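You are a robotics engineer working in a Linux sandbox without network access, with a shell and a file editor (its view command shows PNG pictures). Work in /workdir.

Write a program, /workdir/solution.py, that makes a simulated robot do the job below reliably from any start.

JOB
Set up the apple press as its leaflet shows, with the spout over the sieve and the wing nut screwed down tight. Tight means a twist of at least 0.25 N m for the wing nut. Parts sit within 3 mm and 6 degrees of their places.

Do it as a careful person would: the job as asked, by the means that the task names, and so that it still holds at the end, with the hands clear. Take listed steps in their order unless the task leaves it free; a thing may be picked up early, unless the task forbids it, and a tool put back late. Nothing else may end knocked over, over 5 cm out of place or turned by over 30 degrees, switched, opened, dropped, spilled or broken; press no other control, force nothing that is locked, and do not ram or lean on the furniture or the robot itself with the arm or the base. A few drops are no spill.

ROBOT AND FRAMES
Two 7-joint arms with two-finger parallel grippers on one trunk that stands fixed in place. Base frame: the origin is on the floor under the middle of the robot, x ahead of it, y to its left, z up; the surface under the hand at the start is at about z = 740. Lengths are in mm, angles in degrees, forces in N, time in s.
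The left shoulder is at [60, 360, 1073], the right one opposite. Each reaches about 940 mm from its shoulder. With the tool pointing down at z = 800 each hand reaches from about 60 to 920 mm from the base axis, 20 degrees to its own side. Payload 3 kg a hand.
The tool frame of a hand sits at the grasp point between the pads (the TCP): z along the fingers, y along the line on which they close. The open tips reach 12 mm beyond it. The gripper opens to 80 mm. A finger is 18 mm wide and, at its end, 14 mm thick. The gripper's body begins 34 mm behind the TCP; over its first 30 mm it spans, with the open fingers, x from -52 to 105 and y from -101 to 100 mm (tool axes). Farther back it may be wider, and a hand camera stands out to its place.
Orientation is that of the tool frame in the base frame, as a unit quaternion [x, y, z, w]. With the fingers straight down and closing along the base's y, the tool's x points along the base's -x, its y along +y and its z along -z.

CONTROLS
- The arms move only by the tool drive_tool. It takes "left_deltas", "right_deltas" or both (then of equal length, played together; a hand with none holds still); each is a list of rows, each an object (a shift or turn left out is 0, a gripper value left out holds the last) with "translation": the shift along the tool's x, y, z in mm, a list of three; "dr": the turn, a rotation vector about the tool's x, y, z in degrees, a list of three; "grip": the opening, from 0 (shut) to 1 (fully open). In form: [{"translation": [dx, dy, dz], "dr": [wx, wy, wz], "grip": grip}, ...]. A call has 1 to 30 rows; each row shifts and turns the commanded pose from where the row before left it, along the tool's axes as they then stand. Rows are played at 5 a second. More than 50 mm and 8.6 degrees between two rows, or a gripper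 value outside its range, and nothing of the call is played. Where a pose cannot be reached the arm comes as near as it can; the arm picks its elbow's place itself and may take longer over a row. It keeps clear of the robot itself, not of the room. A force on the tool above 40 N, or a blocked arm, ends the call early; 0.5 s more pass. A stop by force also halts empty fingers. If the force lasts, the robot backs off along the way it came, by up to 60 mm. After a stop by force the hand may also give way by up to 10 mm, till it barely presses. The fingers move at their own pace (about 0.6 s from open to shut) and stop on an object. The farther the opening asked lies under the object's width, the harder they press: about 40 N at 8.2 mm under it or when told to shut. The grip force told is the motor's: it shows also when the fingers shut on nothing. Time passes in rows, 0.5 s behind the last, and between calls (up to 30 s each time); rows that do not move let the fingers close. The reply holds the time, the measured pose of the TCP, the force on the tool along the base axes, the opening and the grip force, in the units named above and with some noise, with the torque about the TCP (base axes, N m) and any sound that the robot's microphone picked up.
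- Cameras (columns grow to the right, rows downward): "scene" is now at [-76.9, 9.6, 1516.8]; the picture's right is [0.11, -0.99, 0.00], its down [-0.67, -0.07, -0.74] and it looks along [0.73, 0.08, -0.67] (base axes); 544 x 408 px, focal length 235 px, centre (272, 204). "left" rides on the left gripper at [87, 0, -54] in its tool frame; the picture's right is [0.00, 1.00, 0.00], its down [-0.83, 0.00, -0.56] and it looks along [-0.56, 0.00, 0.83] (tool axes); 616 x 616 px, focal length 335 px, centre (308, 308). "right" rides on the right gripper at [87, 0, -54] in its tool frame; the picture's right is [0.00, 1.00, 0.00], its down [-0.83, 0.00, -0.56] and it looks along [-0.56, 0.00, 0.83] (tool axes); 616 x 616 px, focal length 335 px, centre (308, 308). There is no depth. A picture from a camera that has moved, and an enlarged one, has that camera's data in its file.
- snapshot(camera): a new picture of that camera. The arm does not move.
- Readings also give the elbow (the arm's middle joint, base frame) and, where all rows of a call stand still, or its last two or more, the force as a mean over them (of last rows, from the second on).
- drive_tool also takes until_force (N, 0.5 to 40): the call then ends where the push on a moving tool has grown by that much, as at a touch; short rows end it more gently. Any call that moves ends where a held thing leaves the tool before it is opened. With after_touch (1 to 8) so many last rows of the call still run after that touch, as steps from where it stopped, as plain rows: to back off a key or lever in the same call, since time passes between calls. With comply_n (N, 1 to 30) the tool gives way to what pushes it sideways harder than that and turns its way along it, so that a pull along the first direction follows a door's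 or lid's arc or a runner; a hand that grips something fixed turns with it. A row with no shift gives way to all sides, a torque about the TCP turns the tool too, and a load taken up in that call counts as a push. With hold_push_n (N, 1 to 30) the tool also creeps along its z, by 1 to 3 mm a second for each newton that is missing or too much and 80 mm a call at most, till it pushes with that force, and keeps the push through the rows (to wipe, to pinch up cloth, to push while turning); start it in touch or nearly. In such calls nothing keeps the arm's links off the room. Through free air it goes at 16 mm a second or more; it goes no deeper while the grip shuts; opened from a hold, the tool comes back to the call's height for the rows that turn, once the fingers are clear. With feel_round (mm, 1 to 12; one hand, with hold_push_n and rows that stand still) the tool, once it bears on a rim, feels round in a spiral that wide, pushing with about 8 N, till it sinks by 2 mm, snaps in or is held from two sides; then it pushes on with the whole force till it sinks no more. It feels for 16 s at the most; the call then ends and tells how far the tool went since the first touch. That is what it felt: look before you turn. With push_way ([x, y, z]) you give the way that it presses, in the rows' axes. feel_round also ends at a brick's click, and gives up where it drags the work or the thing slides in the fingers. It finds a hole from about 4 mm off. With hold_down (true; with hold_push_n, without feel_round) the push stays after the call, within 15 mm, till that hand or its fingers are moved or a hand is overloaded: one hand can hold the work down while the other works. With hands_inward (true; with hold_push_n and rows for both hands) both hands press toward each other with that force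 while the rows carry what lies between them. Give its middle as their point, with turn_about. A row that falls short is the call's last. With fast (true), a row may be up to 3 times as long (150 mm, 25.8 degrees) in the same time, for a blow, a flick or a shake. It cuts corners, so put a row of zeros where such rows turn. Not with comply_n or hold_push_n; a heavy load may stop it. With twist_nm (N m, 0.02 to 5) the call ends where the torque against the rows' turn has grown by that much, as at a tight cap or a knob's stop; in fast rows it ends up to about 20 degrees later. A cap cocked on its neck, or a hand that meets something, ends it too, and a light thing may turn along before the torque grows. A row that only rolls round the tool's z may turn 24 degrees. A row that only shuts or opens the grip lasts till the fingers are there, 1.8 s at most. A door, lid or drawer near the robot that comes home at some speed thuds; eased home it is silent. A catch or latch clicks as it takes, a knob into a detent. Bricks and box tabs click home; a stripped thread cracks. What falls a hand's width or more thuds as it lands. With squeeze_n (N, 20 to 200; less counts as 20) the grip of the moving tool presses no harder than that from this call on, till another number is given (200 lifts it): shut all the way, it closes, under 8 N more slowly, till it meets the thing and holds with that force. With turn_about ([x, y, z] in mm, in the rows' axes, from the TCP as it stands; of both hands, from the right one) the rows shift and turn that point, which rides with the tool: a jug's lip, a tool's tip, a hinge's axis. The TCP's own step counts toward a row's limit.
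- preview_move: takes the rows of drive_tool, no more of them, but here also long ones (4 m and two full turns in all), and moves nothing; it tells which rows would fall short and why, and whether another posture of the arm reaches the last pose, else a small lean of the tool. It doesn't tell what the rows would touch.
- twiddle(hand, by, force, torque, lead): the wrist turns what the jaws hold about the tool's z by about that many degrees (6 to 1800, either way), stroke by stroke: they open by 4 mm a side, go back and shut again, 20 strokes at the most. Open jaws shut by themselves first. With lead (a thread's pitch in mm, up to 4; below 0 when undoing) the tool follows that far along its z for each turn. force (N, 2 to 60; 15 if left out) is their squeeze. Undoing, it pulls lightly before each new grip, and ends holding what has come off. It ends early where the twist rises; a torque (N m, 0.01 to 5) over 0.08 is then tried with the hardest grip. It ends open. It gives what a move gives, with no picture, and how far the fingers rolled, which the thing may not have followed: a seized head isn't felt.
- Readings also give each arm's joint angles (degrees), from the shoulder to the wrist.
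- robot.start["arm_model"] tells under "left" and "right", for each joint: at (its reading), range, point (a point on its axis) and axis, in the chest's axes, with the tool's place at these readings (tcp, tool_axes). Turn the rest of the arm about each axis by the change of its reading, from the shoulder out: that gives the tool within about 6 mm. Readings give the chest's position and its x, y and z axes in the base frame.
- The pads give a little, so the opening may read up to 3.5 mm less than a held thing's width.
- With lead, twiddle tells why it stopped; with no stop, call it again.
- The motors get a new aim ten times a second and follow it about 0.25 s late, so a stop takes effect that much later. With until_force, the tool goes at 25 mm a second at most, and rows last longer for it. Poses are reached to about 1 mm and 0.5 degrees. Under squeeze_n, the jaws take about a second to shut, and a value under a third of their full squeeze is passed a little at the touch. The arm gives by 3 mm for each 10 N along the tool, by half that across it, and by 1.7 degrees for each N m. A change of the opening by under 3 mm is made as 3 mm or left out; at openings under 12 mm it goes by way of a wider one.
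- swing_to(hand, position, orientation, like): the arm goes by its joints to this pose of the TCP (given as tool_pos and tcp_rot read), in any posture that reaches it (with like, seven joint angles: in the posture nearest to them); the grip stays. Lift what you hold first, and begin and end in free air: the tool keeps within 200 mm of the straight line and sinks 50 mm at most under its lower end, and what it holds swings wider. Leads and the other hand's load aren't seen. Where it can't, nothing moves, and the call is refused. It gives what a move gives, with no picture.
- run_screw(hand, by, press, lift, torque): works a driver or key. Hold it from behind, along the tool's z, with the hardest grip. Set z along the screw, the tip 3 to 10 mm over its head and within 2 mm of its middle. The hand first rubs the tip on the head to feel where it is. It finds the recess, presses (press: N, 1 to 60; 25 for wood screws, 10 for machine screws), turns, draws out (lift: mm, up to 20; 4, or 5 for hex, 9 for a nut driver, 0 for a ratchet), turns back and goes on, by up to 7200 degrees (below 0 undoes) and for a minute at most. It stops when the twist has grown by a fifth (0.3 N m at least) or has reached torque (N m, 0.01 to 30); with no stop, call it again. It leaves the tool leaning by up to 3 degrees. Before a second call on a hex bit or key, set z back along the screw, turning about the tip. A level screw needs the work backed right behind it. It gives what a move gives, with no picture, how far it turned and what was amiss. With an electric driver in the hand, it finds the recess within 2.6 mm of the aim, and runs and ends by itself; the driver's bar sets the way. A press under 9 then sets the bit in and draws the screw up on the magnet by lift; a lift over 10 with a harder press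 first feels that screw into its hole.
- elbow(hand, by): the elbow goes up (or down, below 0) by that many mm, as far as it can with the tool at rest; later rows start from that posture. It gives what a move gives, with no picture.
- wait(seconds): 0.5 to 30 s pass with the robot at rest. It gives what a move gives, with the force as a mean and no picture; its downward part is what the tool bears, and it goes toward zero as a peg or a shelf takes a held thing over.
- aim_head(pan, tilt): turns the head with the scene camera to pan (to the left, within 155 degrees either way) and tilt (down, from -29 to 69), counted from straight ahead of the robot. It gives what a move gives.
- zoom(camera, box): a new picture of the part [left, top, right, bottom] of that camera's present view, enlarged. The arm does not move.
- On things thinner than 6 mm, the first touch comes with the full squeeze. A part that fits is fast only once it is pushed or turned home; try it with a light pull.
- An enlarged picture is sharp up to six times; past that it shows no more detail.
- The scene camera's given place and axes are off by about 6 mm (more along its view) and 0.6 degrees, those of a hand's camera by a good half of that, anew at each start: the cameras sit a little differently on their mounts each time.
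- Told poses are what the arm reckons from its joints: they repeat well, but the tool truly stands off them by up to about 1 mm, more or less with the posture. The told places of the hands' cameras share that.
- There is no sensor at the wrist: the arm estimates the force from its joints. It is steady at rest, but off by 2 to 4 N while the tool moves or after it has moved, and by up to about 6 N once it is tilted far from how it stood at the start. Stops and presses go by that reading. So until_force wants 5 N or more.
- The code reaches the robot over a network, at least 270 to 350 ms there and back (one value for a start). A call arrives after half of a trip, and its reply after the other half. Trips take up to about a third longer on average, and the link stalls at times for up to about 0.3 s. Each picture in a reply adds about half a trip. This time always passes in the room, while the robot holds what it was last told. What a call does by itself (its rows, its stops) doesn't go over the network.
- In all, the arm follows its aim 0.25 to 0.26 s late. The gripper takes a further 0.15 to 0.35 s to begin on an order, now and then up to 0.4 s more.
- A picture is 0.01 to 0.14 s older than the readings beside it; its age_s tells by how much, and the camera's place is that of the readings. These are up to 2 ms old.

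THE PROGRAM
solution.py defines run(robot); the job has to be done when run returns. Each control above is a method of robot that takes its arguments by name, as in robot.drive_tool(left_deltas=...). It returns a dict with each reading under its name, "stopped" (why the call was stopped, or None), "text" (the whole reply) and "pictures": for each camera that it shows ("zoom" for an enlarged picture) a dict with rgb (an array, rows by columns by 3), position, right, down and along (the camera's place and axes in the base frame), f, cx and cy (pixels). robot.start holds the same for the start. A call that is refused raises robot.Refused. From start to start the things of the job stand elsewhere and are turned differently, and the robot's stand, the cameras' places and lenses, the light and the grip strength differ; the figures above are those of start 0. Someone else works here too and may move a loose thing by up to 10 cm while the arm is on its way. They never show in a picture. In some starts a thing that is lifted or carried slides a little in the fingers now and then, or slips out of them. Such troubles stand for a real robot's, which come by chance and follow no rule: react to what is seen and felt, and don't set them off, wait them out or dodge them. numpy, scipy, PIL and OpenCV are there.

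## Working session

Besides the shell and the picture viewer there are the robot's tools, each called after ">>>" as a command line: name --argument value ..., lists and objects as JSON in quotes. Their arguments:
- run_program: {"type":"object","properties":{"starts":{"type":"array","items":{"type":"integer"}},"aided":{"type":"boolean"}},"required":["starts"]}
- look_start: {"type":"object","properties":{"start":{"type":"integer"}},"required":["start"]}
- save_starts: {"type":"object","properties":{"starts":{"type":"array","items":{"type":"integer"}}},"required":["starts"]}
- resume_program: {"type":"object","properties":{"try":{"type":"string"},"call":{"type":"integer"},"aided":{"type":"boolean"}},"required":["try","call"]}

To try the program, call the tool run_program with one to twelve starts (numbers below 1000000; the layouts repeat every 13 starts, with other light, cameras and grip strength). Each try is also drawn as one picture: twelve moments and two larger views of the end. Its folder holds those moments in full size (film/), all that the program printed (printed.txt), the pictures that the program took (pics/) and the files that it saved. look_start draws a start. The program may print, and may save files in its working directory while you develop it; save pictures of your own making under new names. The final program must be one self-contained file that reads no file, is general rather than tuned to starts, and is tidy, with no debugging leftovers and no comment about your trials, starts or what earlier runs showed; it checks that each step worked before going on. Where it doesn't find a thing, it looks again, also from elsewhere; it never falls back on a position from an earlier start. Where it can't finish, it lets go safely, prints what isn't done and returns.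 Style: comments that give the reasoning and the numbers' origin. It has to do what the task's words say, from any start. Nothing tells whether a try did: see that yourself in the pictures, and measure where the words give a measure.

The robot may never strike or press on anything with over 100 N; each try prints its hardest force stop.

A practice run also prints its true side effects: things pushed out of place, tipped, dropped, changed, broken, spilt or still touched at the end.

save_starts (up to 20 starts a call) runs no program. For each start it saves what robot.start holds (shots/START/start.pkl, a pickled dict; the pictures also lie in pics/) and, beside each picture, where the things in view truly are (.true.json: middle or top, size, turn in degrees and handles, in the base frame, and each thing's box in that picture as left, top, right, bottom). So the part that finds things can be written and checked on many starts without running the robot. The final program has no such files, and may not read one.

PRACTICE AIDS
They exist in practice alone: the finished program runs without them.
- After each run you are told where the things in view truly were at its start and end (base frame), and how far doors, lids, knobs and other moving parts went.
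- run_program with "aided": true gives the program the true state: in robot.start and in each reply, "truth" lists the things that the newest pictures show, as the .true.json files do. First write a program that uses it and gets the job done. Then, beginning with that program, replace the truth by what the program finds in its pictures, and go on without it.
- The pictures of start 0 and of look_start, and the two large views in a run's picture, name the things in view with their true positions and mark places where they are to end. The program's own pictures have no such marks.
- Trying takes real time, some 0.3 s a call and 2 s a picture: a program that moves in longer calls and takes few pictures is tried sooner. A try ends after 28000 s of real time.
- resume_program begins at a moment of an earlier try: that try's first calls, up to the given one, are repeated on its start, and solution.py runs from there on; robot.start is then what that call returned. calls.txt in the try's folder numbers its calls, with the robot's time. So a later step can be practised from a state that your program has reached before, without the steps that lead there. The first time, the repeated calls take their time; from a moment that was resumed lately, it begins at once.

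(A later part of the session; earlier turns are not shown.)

```bash
cd /workdir; cat src/e_arm.py; cat dev/x_log.py dev/x_run.py dev/mk.sh dev/build.py dev/lg.py
```

```text
# ======================================================================================
# The arms.
# ======================================================================================
DOWN = pose_of([-EX, EY, -EZ])  # the tool with its fingers straight down, closing along y
CAMERA = pose_of([EY, (-0.8269, 0, -0.5624), (-0.5624, 0, 0.8269)], (86.6, 0, -53.5))  # as told, in the tool's frame
FULL_OPENING = 80.0
ARM_MARGIN = 10.0  # of air around the balls that stand for the arm, which are on the generous side


def hand_boxes(opening):
    """The gripper as boxes (low and high corner) in the tool's frame: the task's figures, refined by pictures."""
    boxes = [((-19, -101, -50), (19, 101, -34)), ((-25, -101, -75), (25, 101, -50)),  # the body, wider farther back
             ((-31, -101, -108), (31, 101, -75)), ((-53, -17, -87), (-18, 17, -46)),  # and the box on its side
             ((74, -14, -86), (110, 14, -49)), ((18, -7, -86), (74, 7, -56))]  # the camera and its stalk
    for sign in (1, -1):  # each finger: its end, and the root that slants outward
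        for half_width, inner, outer, z0, z1 in ((8.75, 0, 14, -6, 12), (10.5, 1, 20, -20, -6), (10.5, 1, 26, -34, -20)):
            y0, y1 = sorted((sign * (opening / 2 + inner), sign * (opening / 2 + outer)))
            boxes.append(((-half_width, y0, z0), (half_width, y1, z1)))
    return np.array(boxes, float)


def hand_view(picture, tool, mount, opening):
    """The view of a hand camera.  Its own fingers and the body's lower end hide a part of it."""
    return View(picture, tool @ mount, hand_boxes(opening)[[0, 6, 7, 8, 9, 10, 11]] + [[-1.2], [1.2]], mount)


class Chain:
    """An arm's joints, for many postures at once."""

    def __init__(self, model, chest):
        self.told = np.array(model["at"], float)
        self.low, self.high = np.array(model["range"], float).T
        self.points = apply(chest, model["point"])
        self.axes = unit(np.array(model["axis"]) @ chest[:3, :3].T)
        self.tool = chest @ pose_of(model["tool_axes"], model["tcp"])

    def forward(self, q):
        """Each joint's point and axis, and the tool's pose."""
        angles = np.radians(q - self.told)[:, :, None, None]
        T, points, axes = np.tile(SAME, (len(q), 1, 1)), [], []
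        for k, (point, axis) in enumerate(zip(self.points, self.axes)):
            points.append(T[:, :3, :3] @ point + T[:, :3, 3])
            axes.append(T[:, :3, :3] @ axis)
            K = np.array([[0, -axis[2], axis[1]], [axis[2], 0, -axis[0]], [-axis[1], axis[0], 0]])
            joint = np.tile(SAME, (len(q), 1, 1))
            joint[:, :3, :3] += np.sin(angles[:, k]) * K + (1 - np.cos(angles[:, k])) * (K @ K)
            joint[:, :3, 3] = point - joint[:, :3, :3] @ point
            T = T @ joint
        return np.stack(points, 1), np.stack(axes, 1), T @ self.tool

    def solve(self, poses, q, rounds):
        """Damped least squares from the postures q on, with a weak pull toward the elbow standing up.
        The last joint is left unbounded.  Returns the postures and how far (mm) each still falls short."""
        lever = 250.0  # mm that weigh as much as a radian
        for _ in range(rounds + 1):
            points, axes, tool = self.forward(q)
            error = np.c_[(poses - tool)[:, :3, 3] / lever, np.radians(rotvec_of(poses @ inv(tool)))]
            J = np.concatenate([np.cross(axes, tool[:, None, :3, 3] - points) / lever, axes], 2)
            pull = -np.radians(q) * (0, 0, 0.1, 0, 0.05, 0, 0)
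            rest = error - np.einsum("nji,nj->ni", J, pull)
            step = pull + (J @ np.linalg.solve(J.transpose(0, 2, 1) @ J + 1e-3 * np.eye(6), rest[..., None]))[..., 0]
            q = q + np.degrees(step * np.minimum(1, 0.4 / np.maximum(np.abs(step).max(1, keepdims=True), 1e-9)))
            q[:, :6] = np.clip(q[:, :6], self.low[:6] + 3, self.high[:6] - 3)
        return q, norm(error) * lever

    def postures(self, poses):
        """The posture that the robot will about take at each pose, and how strained it is (inf: out of reach)."""
        def heading_of(v):
            return np.degrees(np.arctan2(v[..., 1], v[..., 0]))

        # The search starts from the told posture, swung toward the pose and rolled like it.
        q = np.tile(self.told, (len(poses), 1))
        swing = heading_of(poses[:, :3, 3] - self.points[0]) - heading_of(self.tool[:3, 3] - self.points[0])
        q[:, 0] += swing * np.sign(self.axes[0, 2])
        quaternion = Rotation.from_matrix((poses @ inv(self.tool))[:, :3, :3]).as_quat()
        q[:, 6] += (2 * np.degrees(np.arctan2(quaternion[:, 2], quaternion[:, 3])) - swing) * np.sign(self.axes[6, 2])
        q, short = self.solve(poses, q, 22)
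        middle = (self.low[6] + self.high[6]) / 2
        q[:, 6] = wrap(q[:, 6] - middle) + middle
        room = np.minimum(q - self.low, self.high - q)
        room[:, 3] = np.minimum(room[:, 3], q[:, 3] - 27)  # at 27 degrees the elbow is straight
        strain = (np.maximum(0, 1 - room / 40) ** 2).sum(1) * 2 + (q[:, 4] / 120) ** 2 + ((q[:, 6] - middle) / 400) ** 2
        return q, np.where((short < 1.5) & (room.min(1) > 6) & (room[:, 6] > 12), strain, np.inf)


class Trouble(Exception):
    """Something is not as planned: look again and plan anew."""


class Link:
    """The robot, with its latest readings."""

    def __init__(self, robot):
        self.robot = robot
        self.readings = dict(robot.start)

    def call(self, control, **arguments):
        reply = getattr(self.robot, control)(**arguments)
        self.readings.update(reply)
        return reply


class Arm:
    def __init__(self, link, side):
        self.link, self.side = link, side
        self.sign = 1 if side == "left" else -1
        start = link.robot.start
        self.chain = Chain(start["arm_model"][side], pose_of(start["chest axes"], start["chest position"]))
        self.shoulder = self.chain.points[0]
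        self.home = shift(430, self.sign * 490, 1110) @ DOWN  # above all things, and out of the other arm's way
        self.margin = ARM_MARGIN
        self.mount, self.offset = CAMERA, np.zeros(3)  # the camera on the hand; its told place against the tool's
        self.stand = None  # the stand's pose as this arm reckons it
        self.held = self.grasp = self.grip = None  # the thing in the hand, how it was taken, its pose in the tool's frame

    def reading(self, name):
        return np.array(self.link.readings[f"{self.side}_{name}"], float)

    @property
    def pose(self):
        return pose_of(Rotation.from_quat(self.reading("tcp_rot")).as_matrix().T, self.reading("tool_pos"))

    @property
    def opening(self):
        return float(self.reading("opening"))

    @property
    def holding(self):
        """Whether the thing is still between the fingers.  The pads give by up to 3.5 mm."""
        return self.opening > max(self.grasp.width - 6, 0.8)

    @property
    def free_roll(self):
        """How far the last joint lets the hand turn clockwise and back, with 14 degrees to spare."""
        q7 = self.reading("joint angles")[6]
        room = self.chain.high[6] - q7 - 14, q7 - self.chain.low[6] - 14
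        return room if self.chain.axes[6] @ self.chain.tool[:3, 2] > 0 else room[::-1]

    def spheres(self, q):
        """The arm from the gripper's neck to the elbow as balls: their middles for each posture, and their radii.
        The forearm's bar and the wrist's lobe stand out toward the robot's middle."""
        points, axes, tool = self.chain.forward(q)
        neck = [(0, 0, -150), (0, 0, -200), (0, 0, -245), (55, 0, -125), (-55, 0, -125)]
        wrist, back, inward = points[:, 4], self.sign * axes[:, 4], -self.sign * axes[:, 5]
        forearm = [(0, 0), (0, 75), (60, 85), (120, 80), (170, 10), (240, 0), (310, 0)]
        middles = [tool[:, :3, :3] @ p + tool[:, :3, 3] for p in neck]
        middles += [wrist + a * back + b * inward for a, b in forearm] + [points[:, 3]]
        return np.stack(middles, 1), np.array([48, 48, 48, 28, 28, 60, 58, 42, 42, 62, 62, 62, 78])

    def drive(self, poses, speed=45.0, spin=8.0, opening=None, rest=0, **options):
        """Goes through the poses, by at most speed mm and spin degrees a row, then stands still for rest rows.
        Returns why the robot stopped early, or None."""
        rows, last = [], self.pose
        for goal in poses:
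            start, step = last, difference(goal, last)
            count = int(max(1, np.ceil(norm(step[:3]) / speed), np.ceil(norm(step[3:]) / spin)))
            for k in range(1, count + 1):
                here = nudged(start, step * k / count)
                delta, last = inv(last) @ here, here
                rows.append({"translation": delta[:3, 3].tolist(), "dr": rotvec_of(delta).tolist()})
        return self.play(rows, opening, rest, **options)

    @property
    def drift(self):
        """Wide turns of the hand let the shoulder drift from the posture that the plans reckon with: by so many degrees."""
        return np.abs(self.reading("joint angles") - self.planned_posture())[:3].max()

    def planned_posture(self):
        return self.chain.postures(self.pose[None])[0][0]

    def raise_elbow(self):
        sunk = self.chain.forward(self.planned_posture()[None])[0][0, 3, 2] - self.reading("elbow")[2]
        if sunk > 15:
            self.link.call("elbow", hand=self.side, by=float(sunk))

    def regain_posture(self):
        """The hand may stray by 200 mm meanwhile, so this is done at home alone."""
        try:
            self.link.call("swing_to", hand=self.side, position=self.reading("tool_pos").tolist(),
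                           orientation=self.reading("tcp_rot").tolist(), like=self.planned_posture().tolist())
        except self.link.robot.Refused:
            self.raise_elbow()

    def roll(self, angle, spin=24.0, **options):
        """Turns the hand about its own z: clockwise, seen from above."""
        count = int(abs(angle) / spin) + 1
        return self.play([{"dr": [0.0, 0.0, angle / count]} for _ in range(count)], **options)

    def play(self, rows, opening=None, rest=0, **options):
        rows = rows + [{"translation": [0.0, 0.0, 0.0]} for _ in range(rest)]
        if opening is not None:
            rows[0]["grip"] = float(np.clip(opening / FULL_OPENING, 0, 1))
        for first in range(0, len(rows), 30):  # a call takes 30 rows
            stopped = self.link.call("drive_tool", **{f"{self.side}_deltas": rows[first:first + 30]}, **options)["stopped"]
            if self.held and not self.holding:
                raise Trouble(f"a {self.held.kind.name} slipped out of the fingers")
            if stopped:
                return stopped
        return None


import re,pickle,time,os,traceback
np.set_printoptions(precision=2,suppress=True,linewidth=200)
LOG=open('log.txt','w'); NCALL=[0]; JOB=[None]; TRUTH=[None]; os.makedirs('fits',exist_ok=True)
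def log(*a): print(*a,file=LOG,flush=True)
_call=Link.call
def call(self,control,**k):
    r=_call(self,control,**k); NCALL[0]+=1
    side='left' if ('left_deltas' in k or 'left' in (k.get('camera'),k.get('hand'))) else 'right'
    for p in r.get('pictures',{}).values(): p['_n']=NCALL[0]
    if r.get('truth') and control in('snapshot','zoom'): TRUTH[0]=r['truth']; pickle.dump(r['truth'],open(f'fits/{NCALL[0]:04d}_truth.pkl','wb'))
    if control in('snapshot','zoom'): log(f"{NCALL[0]:4d} {control} {side} {k.get('box','')}"); return r
    o={a:b for a,b in k.items() if not a.endswith('deltas')}; R=self.readings
    log(f"{NCALL[0]:4d} t={R['clock']:.0f} {control[:5]} {side[0]} n={len(k.get(side+'_deltas',[]))} {o or ''} p={R[side+'_tool_pos']} F={R[side+'_wrist_force']} M={R[side+'_ft_torque']} o={R[side+'_opening']} g={R[side+'_grasp_force']} q7={R[side+'_joint angles'][6]} q={R[side+'_joint angles'][:3]}",'STOP '+r['stopped'][:70] if r.get('stopped') else '',['sound '+l for l in r['text'].split('\n') if re.search('sound|thud|heard|click|crack',l)] or '')
    return r
Link.call=call
ALLK={k.name:k for k in (STAND,)+PARTS}
_fit=fit
def fit(shape,T,views,spread,others=(),frame=None,**k):
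    X,share=_fit(shape,T,views,spread,others,frame,**k)
    name=[n for n,kk in ALLK.items() if kk.shape is shape]; name=name[0].split()[-1] if name else 'x'
    if len(views)==1:
        F=SAME if frame is None else frame; d=difference(X,T); d=np.r_[d[:3]@F[:3,:3],d[3:]@F[:3,:3]]
        log(f"     fit {name} share={share:.2f} d={d} at={X[:3,3]} yaw={yaw_of(X):.1f} tilt={tilt_of(X):.1f}")
        v=views[0]; im=np.clip(v.rgb-25,0,255).astype(np.uint8).copy()
        P,n,w,dr=outline(shape,X,v,others)
        for p,ww in zip(v.project(P),w): cv2.circle(im,tuple((p*16).astype(int)),12,(0,255,255) if ww>0.41 else (255,0,255),-1,cv2.LINE_AA,4)
        tag=f'fits/{NCALL[0]:04d}_{name}'; tag+='b' if os.path.exists(tag+'.jpg') else ''
        if NCALL[0]>43:
            cv2.imwrite(tag+'.jpg',im[::-1,::-1,::-1])
            pickle.dump(dict(pose=v.pose,f=v.f,centre=v.centre,free=np.packbits(v.free),X=X,T=T,frame=frame,share=share,others=[([n for n,kk in ALLK.items() if kk.shape is sh][0],P) for sh,P in others],pic=getattr(v,'pic',None)),open(tag+'.pkl','wb'))
    return X,share
def save_state(job):
    st=dict(things=[(t.kind.name,t.pose) for t in job.things],built=[job.things.index(t) for t in job.built],move=job.move and (job.arms.index(job.move.arm),job.things.index(job.move.thing)),top=job.top,clutter=job.clutter,
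        arms=[(a.mount,a.offset,a.stand,job.things.index(a.held) if a.held else None,a.grasp and tuple(a.grasp),a.grip) for a in job.arms],
        start=job.link.robot.start if False else START[0],readings={k:v for k,v in job.link.readings.items() if k not in('pictures','truth')},n=NCALL[0])
    pickle.dump(st,open(f'state_{NCALL[0]}.pkl','wb')); log('STATE',NCALL[0])
START=[None]
class Shim:
    def __init__(s,robot,start): s._r=robot; s.start=start
    def __getattr__(s,n): return getattr(s._r,n)
def load_state(robot,path):
    st=pickle.load(open(path,'rb')); START[0]=st['start']; NCALL[0]=st['n']
    job=Job(Shim(robot,st['start'])); job.link.readings.update(st['readings']); job.link.readings.update({k:v for k,v in robot.start.items() if k!='pictures'})
    job.things=[Thing(ALLK[n],T) for n,T in st['things']]; job.built=[job.things[k] for k in st['built']]
    if st['move']: job.move=Move(0,job.arms[st['move'][0]],job.things[st['move'][1]],None,None,None)
    job.stand=job.things[0]; job.top,job.clutter=st['top'],st['clutter']
    for a,(m,o,s,h,g,gr) in zip(job.arms,st['arms']):
        a.mount,a.offset,a.stand,a.grip=m,o,s,gr; a.held=None if h is None else job.things[h]; a.grasp=g and Grasp(*g)
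    return job
def wrap_method(name,before=None):
    f=getattr(Job,name)
    def g(self,*a,**k):
        if START[0] is None:
            START[0]=dict(self.link.robot.start); START[0]['pictures']={c:{**p,'rgb':np.zeros(p['rgb'].shape[:2]+(0,),np.uint8)} for c,p in START[0]['pictures'].items()}
        if before: before(self,*a,**k)
        try: return f(self,*a,**k)
        except Trouble as e:
            if not hasattr(e,'seen'): e.seen=1; log('TROUBLE',name,e)
            raise
    setattr(Job,name,g)
def gidx(m):
    for L in (ALL_GRASPS,PRESSES):
        for i,g in enumerate(L.get(m.thing.kind.name,())):
            if g is m.grasp: return i
def lm(tag): return lambda s,m,*a,**k: log(f"== {tag} {m.thing.kind.name} {m.arm.side} g{gidx(m)} cost={m.cost:.1f} from {m.source[:3,3]} yaw {yaw_of(m.source):.0f} to {m.goal[:3,3]} yaw {yaw_of(m.goal):.0f} cpu={time.process_time():.0f}")
wrap_method('advance',lambda s,*a: save_state(s))
wrap_method('take',lm('take')); wrap_method('drag',lm('drag'))
wrap_method('put',lambda s,arm,goal,*a: log('== put',goal[:3,3],round(yaw_of(goal),1)))
wrap_method('survey'); wrap_method('search',lambda s,t,*a: log('== search',t.kind.name))
_calibrate=calibrate
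def calibrate(*a):
    r=_calibrate(*a); log('calib',difference(r[0],CAMERA),r[1][:3,3],yaw_of(r[1]),r[2]); return r

_drive=Arm.drive
def drive(self,poses,*a,**k):
    r=_drive(self,poses,*a,**k)
    if len(poses) and not r: log('     err',difference(self.pose,poses[-1]).round(1))
    return r
Arm.drive=drive

NPIC={}
_vi=View.__init__
def vi(self,picture,*a,**k):
    _vi(self,picture,*a,**k); self.pic=picture.get('_n'); self.raw=picture['rgb']
View.__init__=vi
wrap_method('screw',lambda s: (save_state(s),log('== screw')))
wrap_method('recover',lambda s: (save_state(s),log('== recover'))); wrap_method('inspect',lambda s: log('== inspect')); wrap_method('lay_down',lambda s,*a: log('== lay_down'))

_inp=Job.in_place
def in_place(self,arm,pose,step):
    if pose is None: log('!! verdict',step.kind.name,'not seen'); return False
    r=_inp(self,arm,pose,step); miss=inv(arm.stand@step.place)@pose; m=step.kind.shape.middle
    log('!! verdict' if not r else '   verdict',step.kind.name,r,(apply(miss,m)-m).round(1),round(wrap(yaw_of(miss),step.kind.period or 1),1),round(tilt_of(miss),1)); return r
Job.in_place=in_place
_ff=find_fallen
def find_fallen(kind,views,spot,known,tilts):
    t=time.process_time(); r=_ff(kind,views,spot,known,tilts)
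    log('!! fallen',kind.name,tilts[0],None if r[0] is None else (apply(r[0],kind.shape.middle),round(lean_of(kind,r[0]))),round(r[1],2),f'{time.process_time()-t:.0f}s'); return r
def dumpviews(views): return [(np.clip(v.raw,0,255),v.pose,v.f,v.centre,np.packbits(v.free)) for v in views]
_fa=Scene.find_at
def find_at(self,kind,spot,views,last):
    pickle.dump(dict(kind=kind.name,last=last,spot=spot,built=[0]*len(self.built),known=[(t.kind.name,t.pose) for t in self.things if t.pose is not None],truth=TRUTH[0],
        views=dumpviews(views)),open(f'find_{NCALL[0]}.pkl','wb'))
    r=_fa(self,kind,spot,views,last); log('!! find_at',kind.name,r is not None and (apply(r,kind.shape.middle),round(lean_of(kind,r)))); return r
Scene.find_at=find_at
_la=Scene.look_around; LAST=[None]
def look_around(self,*a): LAST[0]=_la(self,*a); return LAST[0]
Scene.look_around=look_around
_cf=Scene.confirm
def confirm(self,thing,pose):
    known=[(t.kind.name,t.pose) for t in self.things if t.pose is not None]; r=_cf(self,thing,pose); kind=thing.kind
    pickle.dump(dict(kind=kind.name,last=pose,spot=apply(pose,kind.shape.middle),known=known,truth=TRUTH[0],views=dumpviews(LAST[0][1])),open(f'conf_{NCALL[0]}.pkl','wb'))
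    tr=[t for t in TRUTH[0] or [] if kind.name.split()[-1] in t['name']]; tr=tr and min(tr,key=lambda t:norm(t['centre']-apply(pose,kind.shape.middle)))
    log('!! confirm',kind.name,bool(r) and (thing.middle,round(lean_of(kind,thing.pose)),thing.pose[2,:3]),'truth',tr and (tr['centre'],tr.get('tilt'))); return r
Scene.confirm=confirm
wrap_method('true_up',lambda s,*a: log('== true_up'))
RESUME=None
_run=run
def run(robot):
    try:
        if RESUME:
            job=load_state(robot,RESUME); job.assemble(); job.withdraw()
        else: _run(robot)
    except Exception:
        log(traceback.format_exc()); print(traceback.format_exc()[-300:])
    log('== end cpu',round(time.process_time()))
#!/bin/bash
# mk.sh tail [run call]
cd /workdir; cp dev/$1.py /tmp/tail.py
if [ -n "$2" ]; then f=$(ls /workdir/runs/$2*/state_$3.pkl); sed -i "s#^RESUME=None#RESUME='$f'#" /tmp/tail.py; fi
python3 dev/build.py dev/x_log.py /tmp/tail.py && python3 -m pyflakes solution.py 2>/dev/null | grep -v redefinition; python3 -c "import ast;ast.parse(open('solution.py').read())"
import sys,glob
def source(names=None):
    fs=sorted(glob.glob('/workdir/src/*.py'))
    if names: fs=[f for f in fs if f.split('/')[-1][0] in names]
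    return ''.join(open(f).read() for f in fs)
if __name__=='__main__':
    s=source()
    for t in sys.argv[1:]: s+='\n'+open(t).read()
    open('/workdir/solution.py','w').write(s.rstrip()+'\n')
import sys,re,glob
# usage: lg.py folder [from] [to] [level]   level 0: events only, 1: + fits and stops, 2: all
d=glob.glob(f'/workdir/runs/{sys.argv[1]}*/log.txt')
a,b,lv=([int(x) for x in sys.argv[2:]]+[0,99999,0][len(sys.argv)-2:])
for f in sorted(d):
    n=0; print('#',f.split('/')[-2])
    for l in open(f):
        m=re.match(r' *(\d+) ',l)
        if m: n=int(m[1])
        if not a<=n<=b: continue
        l=l.rstrip()
        if re.match(r'(stand|drip|cage|pulp|half|block|pressure|wing|sieve|beaker|STATE)',l): continue
        if m:
            if 'snapshot' in l or 'zoom' in l: continue
            if lv<2 and not (lv==1 and ('STOP' in l or 'sound' in l)): continue
            if lv<3: l=re.sub(r'M=\[[^]]*\] | q7=\S+ q=\[[^]]*\]| q7=\S+| g=\S+','',l)
            l=re.sub(r'STOP stopped in row (\d+) \(\w+ hand\):(.{0,22}).*? *(\{|$)',r'STOP\1\2 \3',l).replace("{'until_force': 7.0}",'u').replace('drive ','')
        elif l.startswith('     err'):
            if lv<2: continue
        elif l.startswith('     fit'):
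            if lv<1 and float(re.search(r'share=(\S+)',l)[1])>0.55: continue
            if n<44: continue
            l=f'{n:4d}'+l[4:]
        elif l.startswith(('==','TROUBLE','!!')): l=f'{n} '+l
        print(re.sub(r'  +',' ',l).replace(', ',',')[:230])
```

```bash
cd /workdir; cat src/f_plan.py
```

```text
# ======================================================================================
# Grasps, the leaflet's steps, and the choice of hand, grasp and route.
# ======================================================================================
# `pose` is the tool's in the part's frame, `gap` the air beside each open finger.  The hand comes straight down,
# but for the last `back`, which it goes along its fingers.
Grasp = namedtuple("Grasp", "pose width gap cost back", defaults=[0.0])


def backed(T, back, lift=0.0):
    return raised(T @ shift(z=-back), lift)


def pinch(x, y, tips, angle, lean, width, cost=0.0, gap=5.0, floor=3.0):
    """A grasp from above with the pads' middle over (x, y) and the fingertips at the height `tips`, but their
    corners not under `floor`.  The camera is toward `angle`, and the hand leans away from it."""
    T = turn((angle - 180) * EZ) @ turn(lean * EY) @ DOWN
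    tips = max(tips, floor + 8.75 * abs(T[2, 0]))  # a finger is 17.5 wide and reaches 12 beyond the TCP
    T[:3, 3] = x - 3 * T[0, 2], y - 3 * T[1, 2], tips - 12 * T[2, 2]
    return Grasp(T, width, gap, cost + (lean / 60) ** 2)


def opening_for(grasp):
    return min(grasp.width + 2 * grasp.gap, FULL_OPENING)


def grasps_of(kind):
    """The ways to hold a part.  Beside the spindle only some leave room for the gripper's body (202 long, 38 thick):
    the planner finds out which.  Costly ones hold less well and serve to bring a part within reach."""
    leans, both = (-40, -30, -15, 0, 15, 25, 35, 45), (0, 180)
    if kind is BEAKER:
        return [pinch(0, 0, 35, 0, lean, 56) for lean in leans]
    if kind is SIEVE:  # by the collar, above the beaker's rim
        return [pinch(0, 0, 19.5, 0, lean, 58) for lean in leans]
    if kind is PLATE:
        return [pinch(0, 0, 0, 0, lean, 30, floor=9) for lean in leans]
    if kind is CAGE:  # by the wall; the body has to lean past the spindle and still clear the rim
        return [pinch(58.8, side * -2, 69, side * 90, lean, 8, gap=7) for side in (1, -1) for lean in (42, 48)]
    if kind is PAN:  # by the rim between the lugs; by the spout, its weight may turn it between the pads
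        return [pinch(*arc(75.3, at, at, 1)[0], 0, at + side, lean, 3.3, gap=6, floor=6)
                for at in (70, 90, 110, 160, 180, 200, 250, 270, 290) for side in (90, -90) for lean in (0, 25, 40, 47)]
    if kind is BAG:  # from the flat side to the round one, or else by a tip, with one finger in the notch
        return ([pinch(x, 25.7, 0, angle, lean, 48, 0.01 * abs(x), floor=58)
                 for x in (-27, -23, 23, 27) for angle in both for lean in leans] +
                [pinch(x, y, 54, side * 90, side * lean, 41.5, 3.0, gap=3.9)
                 for x in (-31.7, 31.7) for side in (1, -1) for lean, y in ((15, -5), (28, -5.5), (42, -6))])
    if kind is BOARD:  # by the batten, across or end to end
        return ([pinch(x, 29.25, 0, angle, lean, 16, 0.01 * abs(x), floor=16.5)
                 for x in (-24, 0, 24) for angle in both for lean in leans] +
                [pinch(0, 29.25, 0, angle, lean, 68, 0.2, floor=16.5) for angle in (90, -90) for lean in leans])
    if kind is BLOCK:
        return [pinch(x, 0, 0, 0, lean, 20, 0.01 * abs(x), gap=4.5) for x in (-32, -26, 0, 26, 32) for lean in leans]
    # The nut lies on its side.  A wing is taken from its sloping lower edge to the corner opposite (19.4 degrees
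    # off the axis), which leaves the hole free.
    lying = [pinch(side * 30.7, 7.15, 6.5, angle + side * 19.4, lean, 27) for side in (1, -1) for angle in both for lean in leans]
    return [grasp._replace(pose=inv(NUT.rest) @ grasp.pose) for grasp in lying]


def spare_grasps_of(kind):
    """Grasps from all sides, for a part that has fallen over."""
    def all_round(point, axis, width, gap=4.0):
        closing = pose_of([np.roll(axis, -1), axis, np.roll(axis, 1)], point)
        return [Grasp(closing @ turn(angle * EY) @ turn(roll * EZ) @ shift(z=-3), width, gap, 1.0, 45.0)
                for angle in range(0, 360, 15) for roll in ((0, 180) if kind.period else (0,))]

    lines = {
        BEAKER.name: [((0, 0, z), EY, 56) for z in (15, 25, 35)],
        SIEVE.name: [((0, 0, 22), EY, 58), ((0, 0, 3), EY, 47)],
        PAN.name: [((89, 0, z), EY, 24) for z in (7, 15)] + [((x, y, 14), axis, 3.3, 6.0) for x, y, axis in
                                                             ((0, 75.3, EY), (0, -75.3, EY), (-75.3, 0, EX))],
        CAGE.name: [((58.8, 0, z), EX, 8) for z in (6, 74)],
        BAG.name: [((x, 25.7, z), EY, 48) for x in (-25, 25) for z in (14, 36, 58)] +
                  [((0, y, 36), EZ, 72) for y in (22, 38)],
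        BOARD.name: [((x, 25, 7), EY, 48) for x in (-25, 25)] + [((x, y, 7), EZ, 14) for x, y in ((-44, 10), (0, 48), (44, 10))] +
                    [((x, 29.25, 25), EY, 16) for x in (-24, 24)] + [((0, y, 25.7), EX, 68) for y in (21, 37.5)],
        BLOCK.name: [((x, 0, 10), axis, 20) for x in (0, 32) for axis in (EY, EZ)],
        PLATE.name: [((0, 0, 2.5), EY, 76, 2.0), ((0, 0, 14), EY, 30), ((28, 0, 3), EZ, 6)],
        NUT.name: [((0, 0, z), EY, 30) for z in (12, 22)] + [((x, 0, 27), EY, 7.2) for x in (-31, 31)] + 
                  [((0, 0, -2), EX, 30), ((0, 0, 15), EZ, 30)],
    }
    return [grasp for line in lines[kind.name] for grasp in all_round(*line)]


def presses_at(tops, pose):
    """The shut fingers just over these points, to shove a part at this pose where no grasp fits."""
    leans = [(0, 0), *itertools.product((20, 32, 44), (0, -30, 30)), *itertools.product((20, 32), (-60, 60)), (20, 90), (20, -90)]
    presses = []
    for top, angle, (lean, roll) in itertools.product(tops, range(0, 360, 15), leans):
        T = turn(angle * EZ) @ turn(lean * EY) @ DOWN @ turn(roll * EZ)
        lowest = np.r_[-np.sign(T[2, :2].round(6)) * (8.75, 14), 12]  # the fingertips' face, edge or corner that touches
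        T[:3, 3] = top + 2 * EZ - apply(T, lowest)
        presses.append(Grasp(inv(pose) @ T, 0, 0, (lean / 60) ** 2 + abs(roll) / 60))
    return presses


# The leaflet's steps, part by part.  `place` is in the stand's frame; the heights add up from the parts' sizes.  `entry`
# is how far above its place a part is still clear of what it has to go into, `over` of everything.  A bag ends 8 below
# the cage's rim, where no finger fits, and so slides the last `drop` by itself.  The nut slips 9 onto the spindle
# before its thread takes.
Step = namedtuple("Step", "kind place entry over drop")
STEPS = (
    Step(BEAKER, shift(RING_X, 0, 18), 11, 70, 0),
    Step(SIEVE, shift(RING_X, 0, 49.7), 23, 55, 0),
    Step(PAN, flat_pose(0, 0, 80, 180), 192, 215, 0),
    Step(CAGE, shift(z=83.3), 25, 212, 0),
    *(Step(BAG, flat_pose(0, 0, 83.3, yaw), 86, 212, 25) for yaw in (90, -90)),
    *(Step(BOARD, flat_pose(0, 0, 155.2, yaw), 20, 140, 0) for yaw in (90, -90)),
    *(Step(BLOCK, shift(0, y, 187.2), 8, 108, 0) for y in (23, -23)),
    *(Step(BLOCK, flat_pose(x, 0, 207.2, 90), 8, 88, 0) for x in (23, -23)),
    Step(PLATE, shift(z=227.2), 44, 68, 0),
    Step(NUT, shift(z=257), 15, 39, 0),
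)
LOOK_HEIGHT = 90.0  # from so far above its grasp, the hand's camera has a whole part in view
BACK_OFF = 50.0  # a hand that points sideways leaves a part backward, by so much


class Thing:
    def __init__(self, kind, pose=None):
        self.kind, self.pose = kind, pose

    @property
    def points(self):
        return apply(self.pose, self.kind.shape.skin)

    @property
    def middle(self):
        return apply(self.pose, self.kind.shape.middle)

    @property
    def fallen(self):
        return slant(self.kind, self.pose) > FALLEN


def over_table(T, boxes):
    """How high each of these boxes, in the frame T, is above the table."""
    return (boxes * T[2, :3]).min(1).sum(1) + T[2, 3] - TABLE_Z


class Room:
    """What is in the way, as points, and the cells of the table top."""

    def __init__(self, points, top=None):
        self.points, self.tree, self.top = points, cKDTree(points), top

    @cached_property
    def edge_map(self):
        return CELL * (ndimage.distance_transform_edt(np.pad(self.top, 1))[1:-1, 1:-1] - ndimage.distance_transform_edt(~self.top))

    def inside_edge(self, points):
        """How far inside the table's edge the points are."""
        cells = (points[:, :2] - (AREA[0][0], AREA[1][0])) / CELL
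        return ndimage.map_coordinates(self.edge_map, cells.T, order=1, mode="nearest")

    def around_hand(self, T, opening):
        """The air (mm) around the fingers and around the rest of the gripper."""
        boxes = hand_boxes(opening)
        near = self.points[self.tree.query_ball_point(apply(T, (15, 0, -50)), 175)]
        local = apply(inv(T), near)[:, None]
        air = norm(np.maximum(np.maximum(boxes[:, 0] - local, local - boxes[:, 1]), 0)).min(0, initial=60.0)
        air = np.minimum(air, over_table(T, boxes))
        return air[6:].min(), air[:6].min()

    def air_on_way(self, T, grasp, lift):
        """The least air around the fingers and the gripper on the way to this grasp at T from `lift` above,
        or None if it is too little."""
        way = [backed(T, back) for back in np.arange(0, grasp.back, 10)]
        way += [backed(T, grasp.back, height) for height in [h for h in (0, 12, 30, 55, 85, 120, 160) if h < lift] + [lift]]
        fingers, body = np.inf, np.inf
        for pose in way:
            fingers, body = np.minimum((fingers, body), self.around_hand(pose, opening_for(grasp)))
            if fingers < 0.8 or body < 3:
                return None
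        return fingers, body

    def around_arm(self, arm, q):
        middles, radii = arm.spheres(q)
        return (np.minimum(self.tree.query(middles)[0], middles[..., 2] - TABLE_Z) - radii).min(1)

    def around_points(self, points):
        return min(self.tree.query(points, distance_upper_bound=60)[0].min(), points[:, 2].min() - TABLE_Z)


def clear_of(kind, grasps):
    """Those grasps with which the hand can come straight down on a resting part without touching it."""
    rest = raised(kind.rest, TABLE_Z)
    room = Room(apply(rest, kind.shape.skin))
    return [grasp for grasp in grasps if room.air_on_way(rest @ grasp.pose, grasp, LOOK_HEIGHT)]


GRASPS = {kind.name: clear_of(kind, grasps_of(kind)) for kind in PARTS}
# The hold in a bag's notch is too shallow to pull on.
ALL_GRASPS = {kind.name: [grasp for grasp in GRASPS[kind.name] if grasp.cost < 3] + spare_grasps_of(kind) for kind in PARTS}
PRESSES = {BLOCK.name: presses_at([(0, 0, 20), (32, 0, 20)], BLOCK.rest),
           BOARD.name: presses_at([(0, 29.25, 32), (-40, 12, 14), (40, 12, 14), (0, 46, 14)], BOARD.rest),
           NUT.name: presses_at([(0, 0, 30)], NUT.rest)}


def turns_of(kind, pose):
    """The poses, turned about its own axis, at which a part looks and serves as at this one."""
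    if kind is NUT:
        angles = np.arange(0, 360, 15) if np.array_equal(pose[2, :3].round(3), EZ) else [0]
    else:
        angles = np.arange(0, 360, kind.period or 15)
    return [pose @ turn(angle * EZ) for angle in angles]


def rate_grasps(arm, grasps, poses, lift, room):
    """For each grasp: the least cost of having the hand on a part at one of these poses, and up to `lift` above it
    (inf if it can't be had), and the pose at which that cost is met."""
    tools = np.array(poses)[None] @ np.array([grasp.pose for grasp in grasps])[:, None]
    above = raised(tools @ np.array([shift(z=-grasp.back) for grasp in grasps])[:, None], lift)
    costs = np.full(tools.shape[:2], np.inf)
    # The lower the hand is, the less it can lean before the gripper's body lies on the table.
    likely = tools[..., 2, 2] < np.interp(tools[..., 2, 3] - TABLE_Z, (30, 150), (-0.49, 0.3))
    likely &= (norm(tools[..., :2, 3] - arm.shoulder[:2]) < 930) & (arm.sign * tools[..., 1, 3] > -280)  # off the other hand
    if likely.any():
        stages = [tools[likely], above[likely]]
        if stages[0][:, 2, 2].max() > -0.49:
            stages.append(stages[1] @ shift(z=-BACK_OFF))
        q, strain = arm.chain.postures(np.concatenate(stages))
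        low, high = np.split(q, len(stages))[:2]
        air = np.min([room.around_arm(arm, low + wrap(high - low) * part) for part in (0, 0.5, 1)], 0)
        costs[likely] = strain.reshape(len(stages), -1).max(0) + np.where(air < arm.margin, np.inf, 2 * np.maximum(0, 1 - air / 50) ** 2)
    best, best_pose = np.full(len(grasps), np.inf), [poses[0]] * len(grasps)
    for i, grasp in enumerate(grasps):
        for j in np.argsort(costs[i]):
            if costs[i, j] >= best[i]:
                break
            air = room.air_on_way(tools[i, j], grasp, lift)
            cost = costs[i, j] + max(0, 1 - air[0] / 3) ** 2 + 2 * max(0, 1 - air[1] / 16) ** 2 if air else np.inf
            if cost < best[i]:
                best[i], best_pose[i] = cost, poses[j]
    return best, best_pose


def sweep(A, B, laps=0, bow=(0.0, 0.0, 0.0)):
    """Poses from A to B, a row apart, off the straight line by `bow` in the middle.
    What turns about the vertical does so the short way round, plus `laps`."""
    quaternion = Rotation.from_matrix((B @ inv(A))[:3, :3]).as_quat()
    twist = wrap(2 * np.degrees(np.arctan2(quaternion[2], quaternion[3]))) + 360 * laps
    swing, move, bow = rotvec_of(turn(-twist * EZ) @ B @ inv(A)), B[:3, 3] - A[:3, 3], np.array(bow)
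    count = int(max(np.hypot(twist, norm(swing)) / 7.9, np.hypot(norm(move), np.pi * norm(bow)) / 40)) + 1
    poses = []
    for part in np.arange(1, count + 1) / count:
        T = turn(part * twist * EZ) @ turn(part * swing) @ A
        T[:3, 3] = A[:3, 3] + part * move + np.sin(np.pi * part) * bow
        poses.append(T)
    return poses


def find_route(arm, start, q7, goal, opening, room, load=None):
    """Poses that take the hand up, across and down to the goal, or None.  `load` are the points of a held part in
    the tool's frame."""
    def air_at(T):
        return min(*room.around_hand(T, opening), np.inf if load is None else room.around_points(apply(T, load)))

    def roomy(T, ends):
        """The way across keeps 22 mm of air, since the arm lags and cuts corners; toward a tighter end, down to 8."""
        return air_at(T) > min(22, *(max(8, air - 1) + 0.15 * norm(difference(T, end) * (1, 1, 1, 2, 2, 2)) for end, air in ends))

    def cost(way):
        """Low and short ways come first, and those from which a load that slips would stay on the table."""
        height, bow = way
        risk = 0.0
        if load is not None:
            parts, (a, b) = np.linspace(0, 1, 9)[:, None], (apply(T, load.mean(0)) for T in (start, goal))
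            inside = room.inside_edge(a + parts * (b - a) + np.sin(np.pi * parts) * bow)
            risk = np.maximum(np.minimum(120, inside[0] + parts[:, 0] * (inside[-1] - inside[0])) - inside, 0).max()
        return height + 0.6 * norm(bow) + bow[2] / 4 + 8 * risk

    heights = {max(TABLE_Z + z, min(start[2, 3], goal[2, 3])) for z in (0, 95, 130, 190, 260, 330, 400)}
    # A bow toward the shoulder gets round the spindle and keeps a leaning hand within reach; one upward gets over it.
    inward = unit((arm.shoulder - (start + goal)[:3, 3] / 2) * (1, 1, 0))
    aside = unit(np.cross(EZ, goal[:3, 3] - start[:3, 3]))
    bows = [pull * inward + hump * EZ for pull in (0, 130, 260) for hump in (0, 90)] + [by * aside for by in (-160, -80, 80, 160)]
    for height, bow in sorted(itertools.product(heights, bows), key=cost):
        A, B = (raised(T, max(0.0, height - T[2, 3])) for T in (start, goal))
        ends = [(T, air_at(T)) for T in (A, B)]
        for laps in (0, -1, 1) if min(air for _, air in ends) > 8 else ():
            up, across, down = sweep(start, A), sweep(A, B, laps, bow), sweep(B, goal)
            if not all(roomy(T, ends) for T in across) or not all(min(room.around_hand(T, opening)) > 0.5 for T in down):
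                continue
            way = up + across + down
            q, strain = arm.chain.postures(np.array(way))
            q[:, 6] = np.unwrap(np.r_[q7, q[:, 6]], period=360)[1:]
            if q[len(up):, 6].min() < arm.chain.low[6] + 6 or q[len(up):, 6].max() > arm.chain.high[6] - 6:
                continue
            smooth = np.abs(np.diff(q, axis=0)).max() < 40
            if smooth and np.isfinite(strain[len(up):]).all() and room.around_arm(arm, q[len(up):]).min() > arm.margin - 5:
                return way
            break
    return None
```

```bash
cd /workdir; ls runs | tail -8; python3 dev/lg.py 046_start49 505 600 2 | cut -c1-200 | head -120
```

```text
044_start38
045_start40
046_start39
046_start42
046_start49
046_start51
046_start58
046_start59
# 046_start49
 505 fit nut share=0.92 d=[-0.03 -0.01 0.06 -0.02 -0.02 -0.01] at=[ 606.67 54.05 1012.85] yaw=154.1 tilt=0.0
 506 t=1297 l n=2 p=[636.5,44.5,1039.9] F=[1.2,-1.9,-5.9] o=26.8
 err [0. 0.5 0.2 0. 0.1 0.1]
 507 t=1299 l n=1 u p=[636.5,43.7,1024.0] F=[3.1,0.8,-7.1] o=26.8 STOP1 the force on the tool 
 508 t=1300 l n=2 p=[636.5,43.7,1023.9] F=[3.0,-1.2,-5.7] o=37.0
 509 t=1303 l n=3 u p=[668.6,81.5,1028.4] F=[2.4,-1.4,-5.3] o=37.0
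 err [-0.2 -0.1 -0.1 0. 0. 0. ]
 510 fit nut share=0.88 d=[-0.28 -0.3 -0.1 -0. 0. 0.65] at=[605.98 53.62 997.19] yaw=154.8 tilt=0.0
 510 fit nut share=0.94 d=[-0.32 -0.23 -0.48 0.51 -0.43 -0.6 ] at=[606.54 54.3 996.81] yaw=153.5 tilt=0.7
 510 fit nut share=0.94 d=[ 0.53 0.64 -0.37 0.48 -0.41 -1.2 ] at=[606.51 54.26 996.82] yaw=153.6 tilt=0.6
 verdict wing nut True [-0.5 -0.4 -0.5] 149.4 0.7
510 == screw
 511 t=1308 l n=16 p=[606.7,54.9,1059.7] F=[0.9,-0.8,-2.6] o=41.8
 err [-0.2 0.4 0.4 -0.2 0.1 0.1]
 512 fit nut share=0.80 d=[-0.67 0.5 -0.04 0. -0. -0.72] at=[606.19 55.02 997.24] yaw=-26.5 tilt=0.0
 513 t=1311 l n=1 u p=[607.2,54.7,1022.8] F=[0.5,-1.1,-1.1] o=41.8
 err [ 0.3 0.2 -0.4 0.3 -0.1 -0. ]
 514 t=1313 l n=9 {'twist_nm': 0.42} p=[607.2,54.9,1022.8] F=[-0.1,1.5,0.2] o=41.8
 515 t=1315 l n=2 p=[607.0,54.5,1023.2] F=[0.9,-2.5,-1.6] o=41.8
 516 t=1316 l n=1 p=[607.6,55.1,1059.0] F=[1.8,-0.6,-1.8] o=41.8
 err [ 0.6 0.6 -0.2 -0. -0.5 -0.5]
 517 t=1318 l n=8 p=[607.3,54.7,1058.9] F=[0.2,-0.8,-0.4] o=41.8
 518 fit nut share=0.80 d=[-0.77 0.57 -0.28 0. -0. 1.42] at=[606.09 55.1 996.96] yaw=9.3 tilt=0.0
 519 t=1321 l n=1 u p=[606.7,54.2,1022.7] F=[1.4,0.8,-2.6] o=41.8
 err [-0.2 -0.3 -0.3 -0. -0.1 -0.2]
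 520 t=1324 l n=10 {'twist_nm': 0.42} p=[606.3,54.7,1023.3] F=[0.6,1.8,-1.7] o=42.0
 521 t=1325 l n=2 p=[606.1,54.5,1023.1] F=[1.2,-0.6,-2.4] o=41.8
 522 t=1326 l n=1 p=[606.8,54.4,1058.7] F=[0.1,0.3,-0.7] o=41.8
 err [ 0.7 -0.1 -0.4 0. 0. -0.5]
 523 t=1328 l n=8 p=[607.1,54.3,1059.6] F=[1.1,1.4,-1.7] o=41.8
 524 fit nut share=0.74 d=[-0.85 0.49 -0.11 0. -0. 1.65] at=[606.01 55.02 996.86] yaw=9.4 tilt=0.0
 525 t=1331 l n=1 u p=[606.5,54.2,1021.7] F=[-0.2,-0.7,-0.7] o=41.8
 err [-0.4 -0.3 -1.2 0.1 0.3 -0.6]
 526 t=1334 l n=10 {'twist_nm': 0.42} p=[606.4,54.7,1022.2] F=[-0.4,0.1,0.1] o=42.0
 527 t=1336 l n=2 p=[606.4,54.6,1022.1] F=[2.0,0.5,-2.6] o=41.8
 528 t=1336 l n=1 p=[607.1,55.5,1057.9] F=[1.6,0.3,-1.5] o=41.8
 err [ 0.7 0.9 -0.2 -0. -0. -0.3]
 529 t=1339 l n=8 p=[606.0,54.7,1057.9] F=[1.2,0.1,-2.6] o=41.8
 530 fit nut share=0.68 d=[-1.34 0.7 -0.11 0. 0. 1.64] at=[605.52 55.23 996.75] yaw=9.5 tilt=0.0
 531 t=1342 l n=1 u p=[606.7,54.3,1023.4] F=[0.5,1.1,-1.1] o=41.8
 err [-0.2 -0.2 0.7 -0.1 -0.1 -0.6]
 532 t=1345 l n=10 {'twist_nm': 0.42} p=[606.8,54.5,1023.1] F=[0.0,2.1,-0.7] o=42.0
 533 t=1346 l n=2 p=[606.7,54.1,1023.0] F=[1.2,0.0,-1.6] o=41.8
 534 t=1347 l n=1 p=[607.1,54.9,1059.3] F=[0.7,0.4,-2.2] o=41.8
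 err [ 0.4 0.8 0.3 -0. -0.1 -0.2]
 535 t=1350 l n=8 p=[607.6,55.1,1059.1] F=[0.3,0.1,-2.3] o=41.8
 536 fit nut share=0.69 d=[-2.02 0.59 1.11 -0. 0. 0.38] at=[604.84 55.12 997.86] yaw=7.2 tilt=0.0
 537 t=1354 l n=1 u p=[606.3,53.9,1024.0] F=[2.0,0.5,-1.4] o=41.8
 err [-0.6 -0.6 0.1 -0.1 0. -0. ]
 538 t=1356 l n=10 {'twist_nm': 0.42} p=[606.7,54.0,1024.0] F=[-1.1,2.3,-1.3] o=41.8
 539 t=1358 l n=2 p=[605.9,54.6,1024.8] F=[1.3,0.6,-1.5] o=41.8
 540 t=1359 l n=1 p=[606.6,54.2,1059.7] F=[1.3,0.4,-1.1] o=41.8
 err [ 0.7 -0.4 -1.1 -0. -0. -0.6]
 541 t=1361 l n=8 p=[607.0,54.3,1060.1] F=[1.3,-0.6,-0.9] o=41.8
 542 fit nut share=0.61 d=[-1.99 0.76 0.74 0. -0. -0.59] at=[604.87 55.29 998.6 ] yaw=6.2 tilt=0.0
 543 t=1364 l n=1 u p=[605.8,54.1,1024.7] F=[1.2,-0.5,-2.1] o=41.8
 err [-1.1 -0.4 0.1 0.1 0.2 -0.5]
 544 t=1367 l n=10 {'twist_nm': 0.42} p=[606.8,54.5,1024.7] F=[1.9,1.6,-2.2] o=41.8
 545 t=1368 l n=2 p=[606.4,54.6,1024.4] F=[0.7,-0.3,-1.7] o=41.8
 546 t=1369 l n=1 p=[606.8,54.4,1060.6] F=[0.7,-1.2,-0.7] o=41.8
 err [ 0.4 -0.2 0.2 -0. -0.1 -0.3]
 547 t=1372 l n=8 p=[606.7,54.6,1060.8] F=[0.2,0.3,-3.5] o=41.8
 548 fit nut share=0.54 d=[-0.99 0.96 0.18 0. 0. -0.15] at=[605.87 55.48 998.78] yaw=6.2 tilt=0.0
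 549 t=1374 l n=1 u p=[606.3,54.2,1024.5] F=[0.1,-0.7,-2.1] o=41.8
 err [-0.6 -0.3 -0.3 -0.1 -0.2 -0.5]
 550 t=1377 l n=10 {'twist_nm': 0.42} p=[606.2,54.8,1025.0] F=[0.2,0.3,-1.9] o=41.8
 551 t=1378 l n=2 p=[606.6,53.9,1025.2] F=[0.8,-0.8,-2.1] o=41.8
 552 t=1380 l n=1 p=[606.6,53.8,1060.7] F=[0.5,-0.5,-1.6] o=41.8
 err [ 0. -0.1 -0.5 0. 0.1 -0.6]
 553 t=1382 l n=8 p=[606.4,54.0,1060.6] F=[1.5,0.5,-1.2] o=41.8
 554 fit nut share=0.51 d=[-1.14 0.96 0.68 -0. -0. 0.45] at=[605.72 55.49 999.46] yaw=6.4 tilt=0.0
 555 t=1385 l n=1 u p=[606.6,54.6,1025.3] F=[0.5,-1.6,-1.1] o=41.8
 err [-0.3 0.1 -0.2 0.5 0.3 -0.2]
 556 t=1388 l n=10 {'twist_nm': 0.42} p=[607.1,54.9,1025.8] F=[1.2,-0.6,-1.8] o=41.8
 557 t=1389 l n=2 p=[606.8,54.1,1025.7] F=[0.6,0.0,-1.6] o=41.8
 558 t=1390 l n=1 p=[607.1,55.0,1061.8] F=[1.1,1.3,-1.4] o=41.8
 err [ 0.3 0.9 0.1 -0. -0.1 -0.6]
 559 t=1393 l n=8 p=[606.9,54.6,1061.4] F=[-0.4,0.7,-1.7] o=41.8
 560 fit nut share=0.50 d=[-1. 0.88 1.86 -0. -0. -0.64] at=[ 605.86 55.41 1001.32] yaw=4.7 tilt=0.0
 561 t=1396 l n=1 u p=[606.7,54.5,1027.5] F=[2.6,-0.1,-2.6] o=41.8
 err [-0.2 -0. 0.2 -0.2 0. -0.5]
 562 t=1398 l n=10 {'twist_nm': 0.42} p=[606.8,54.8,1027.7] F=[0.5,-0.9,-1.2] o=41.8
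 563 t=1400 l n=2 p=[607.2,54.0,1027.3] F=[1.3,-1.1,-1.6] o=41.8
 564 t=1401 l n=1 p=[606.8,54.7,1063.6] F=[0.4,0.6,-2.8] o=41.8
 err [-0.4 0.7 0.3 -0. -0.2 -0.6]
 565 t=1403 l n=8 p=[606.7,53.8,1063.9] F=[1.5,0.8,-2.0] o=41.8
 566 fit nut share=0.47 d=[ 0.07 0.15 -0.38 0. -0. 0.29] at=[ 606.93 54.68 1000.94] yaw=2.6 tilt=0.0
 567 t=1406 l n=1 u p=[606.8,55.4,1026.4] F=[1.1,-0.6,-1.9] o=41.8
 err [-0.1 0.9 -0.5 -0.1 0.3 -0.6]
 568 t=1409 l n=10 {'twist_nm': 0.42} p=[606.4,55.0,1027.1] F=[0.3,-0.6,-1.4] o=41.8
 569 t=1410 l n=2 p=[607.3,56.1,1026.8] F=[1.3,-0.1,-1.4] o=41.8
 570 t=1411 l n=1 p=[606.6,55.5,1062.1] F=[0.1,-0.7,-1.9] o=41.8
 err [-0.7 -0.6 -0.7 -0. -0.1 -0.1]
 571 t=1414 l n=8 p=[606.8,55.1,1062.1] F=[1.0,0.8,-2.3] o=41.8
 572 fit nut share=0.47 d=[-1.03 0.47 0.75 0. -0. 0.33] at=[ 605.83 55. 1001.69] yaw=1.4 tilt=0.0
 573 t=1416 l n=1 u p=[606.6,54.0,1028.1] F=[0.8,-0.4,-2.0] o=41.8
 err [-0.3 -0.5 0.4 0. 0.1 -0.2]
 574 t=1419 l n=10 {'twist_nm': 0.42} p=[606.8,54.7,1028.7] F=[-0.9,0.5,-2.3] o=41.8
 575 t=1420 l n=2 p=[606.5,54.6,1028.0] F=[1.0,0.9,-2.7] o=41.8
 576 t=1422 l n=1 p=[606.1,54.1,1064.4] F=[0.5,1.3,-2.3] o=41.8
 err [-0.4 -0.5 0.4 -0.1 0. -0.5]
 577 t=1424 l n=8 p=[606.4,54.2,1064.4] F=[1.7,-0.2,-0.3] o=41.8
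 578 fit nut share=0.40 d=[-0.78 0.51 -0.03 -0. 0. 0.78] at=[ 606.08 55.03 1001.65] yaw=0.9 tilt=0.0
578 TROUBLE screw the nut is not seen on the spindle
578 == recover
578 == inspect
 579 t=1428 l n=15 p=[614.8,148.2,1124.1] F=[-0.5,-0.3,-2.7] o=41.8
 err [ 1.1 0.4 0. 0.1 0.2 -0.4]
 580 t=1430 wait r n=0 {'seconds': 0.5} p=[430.8,-490.6,1107.0] F=[0.9,0.1,0.9] o=39.6
 582 t=1434 l n=12 p=[524.9,100.0,1123.6] F=[-0.5,-0.6,-0.8] o=41.8
 err [-0.3 -0.2 -0.5 0.3 -0.1 0.3]
 583 t=1435 wait r n=0 {'seconds': 0.5} p=[430.8,-490.6,1107.0] F=[0.7,-0.6,1.1] o=39.6
 585 t=1439 l n=12 p=[531.1,-0.3,1124.7] F=[-0.1,-1.9,-2.5] o=41.8
 err [ 0.1 -0.1 0.6 -0.4 -0.1 -0.1]
 586 t=1440 wait r n=0 {'seconds': 0.5} p=[430.8,-490.7,1107.0] F=[0.7,-1.3,1.0] o=39.6
 588 t=1447 l n=30 p=[566.3,66.8,1136.6] F=[1.8,2.0,-2.5] o=41.8
 589 t=1449 l n=5 p=[570.2,74.6,1137.4] F=[2.2,0.7,-1.6] o=41.8
 err [-0.5 -0.1 0.3 -0.1 -0. 0.2]
 590 t=1450 wait r n=0 {'seconds': 0.5} p=[430.8,-490.6,1107.0] F=[0.9,-1.8,1.0] o=39.6
```

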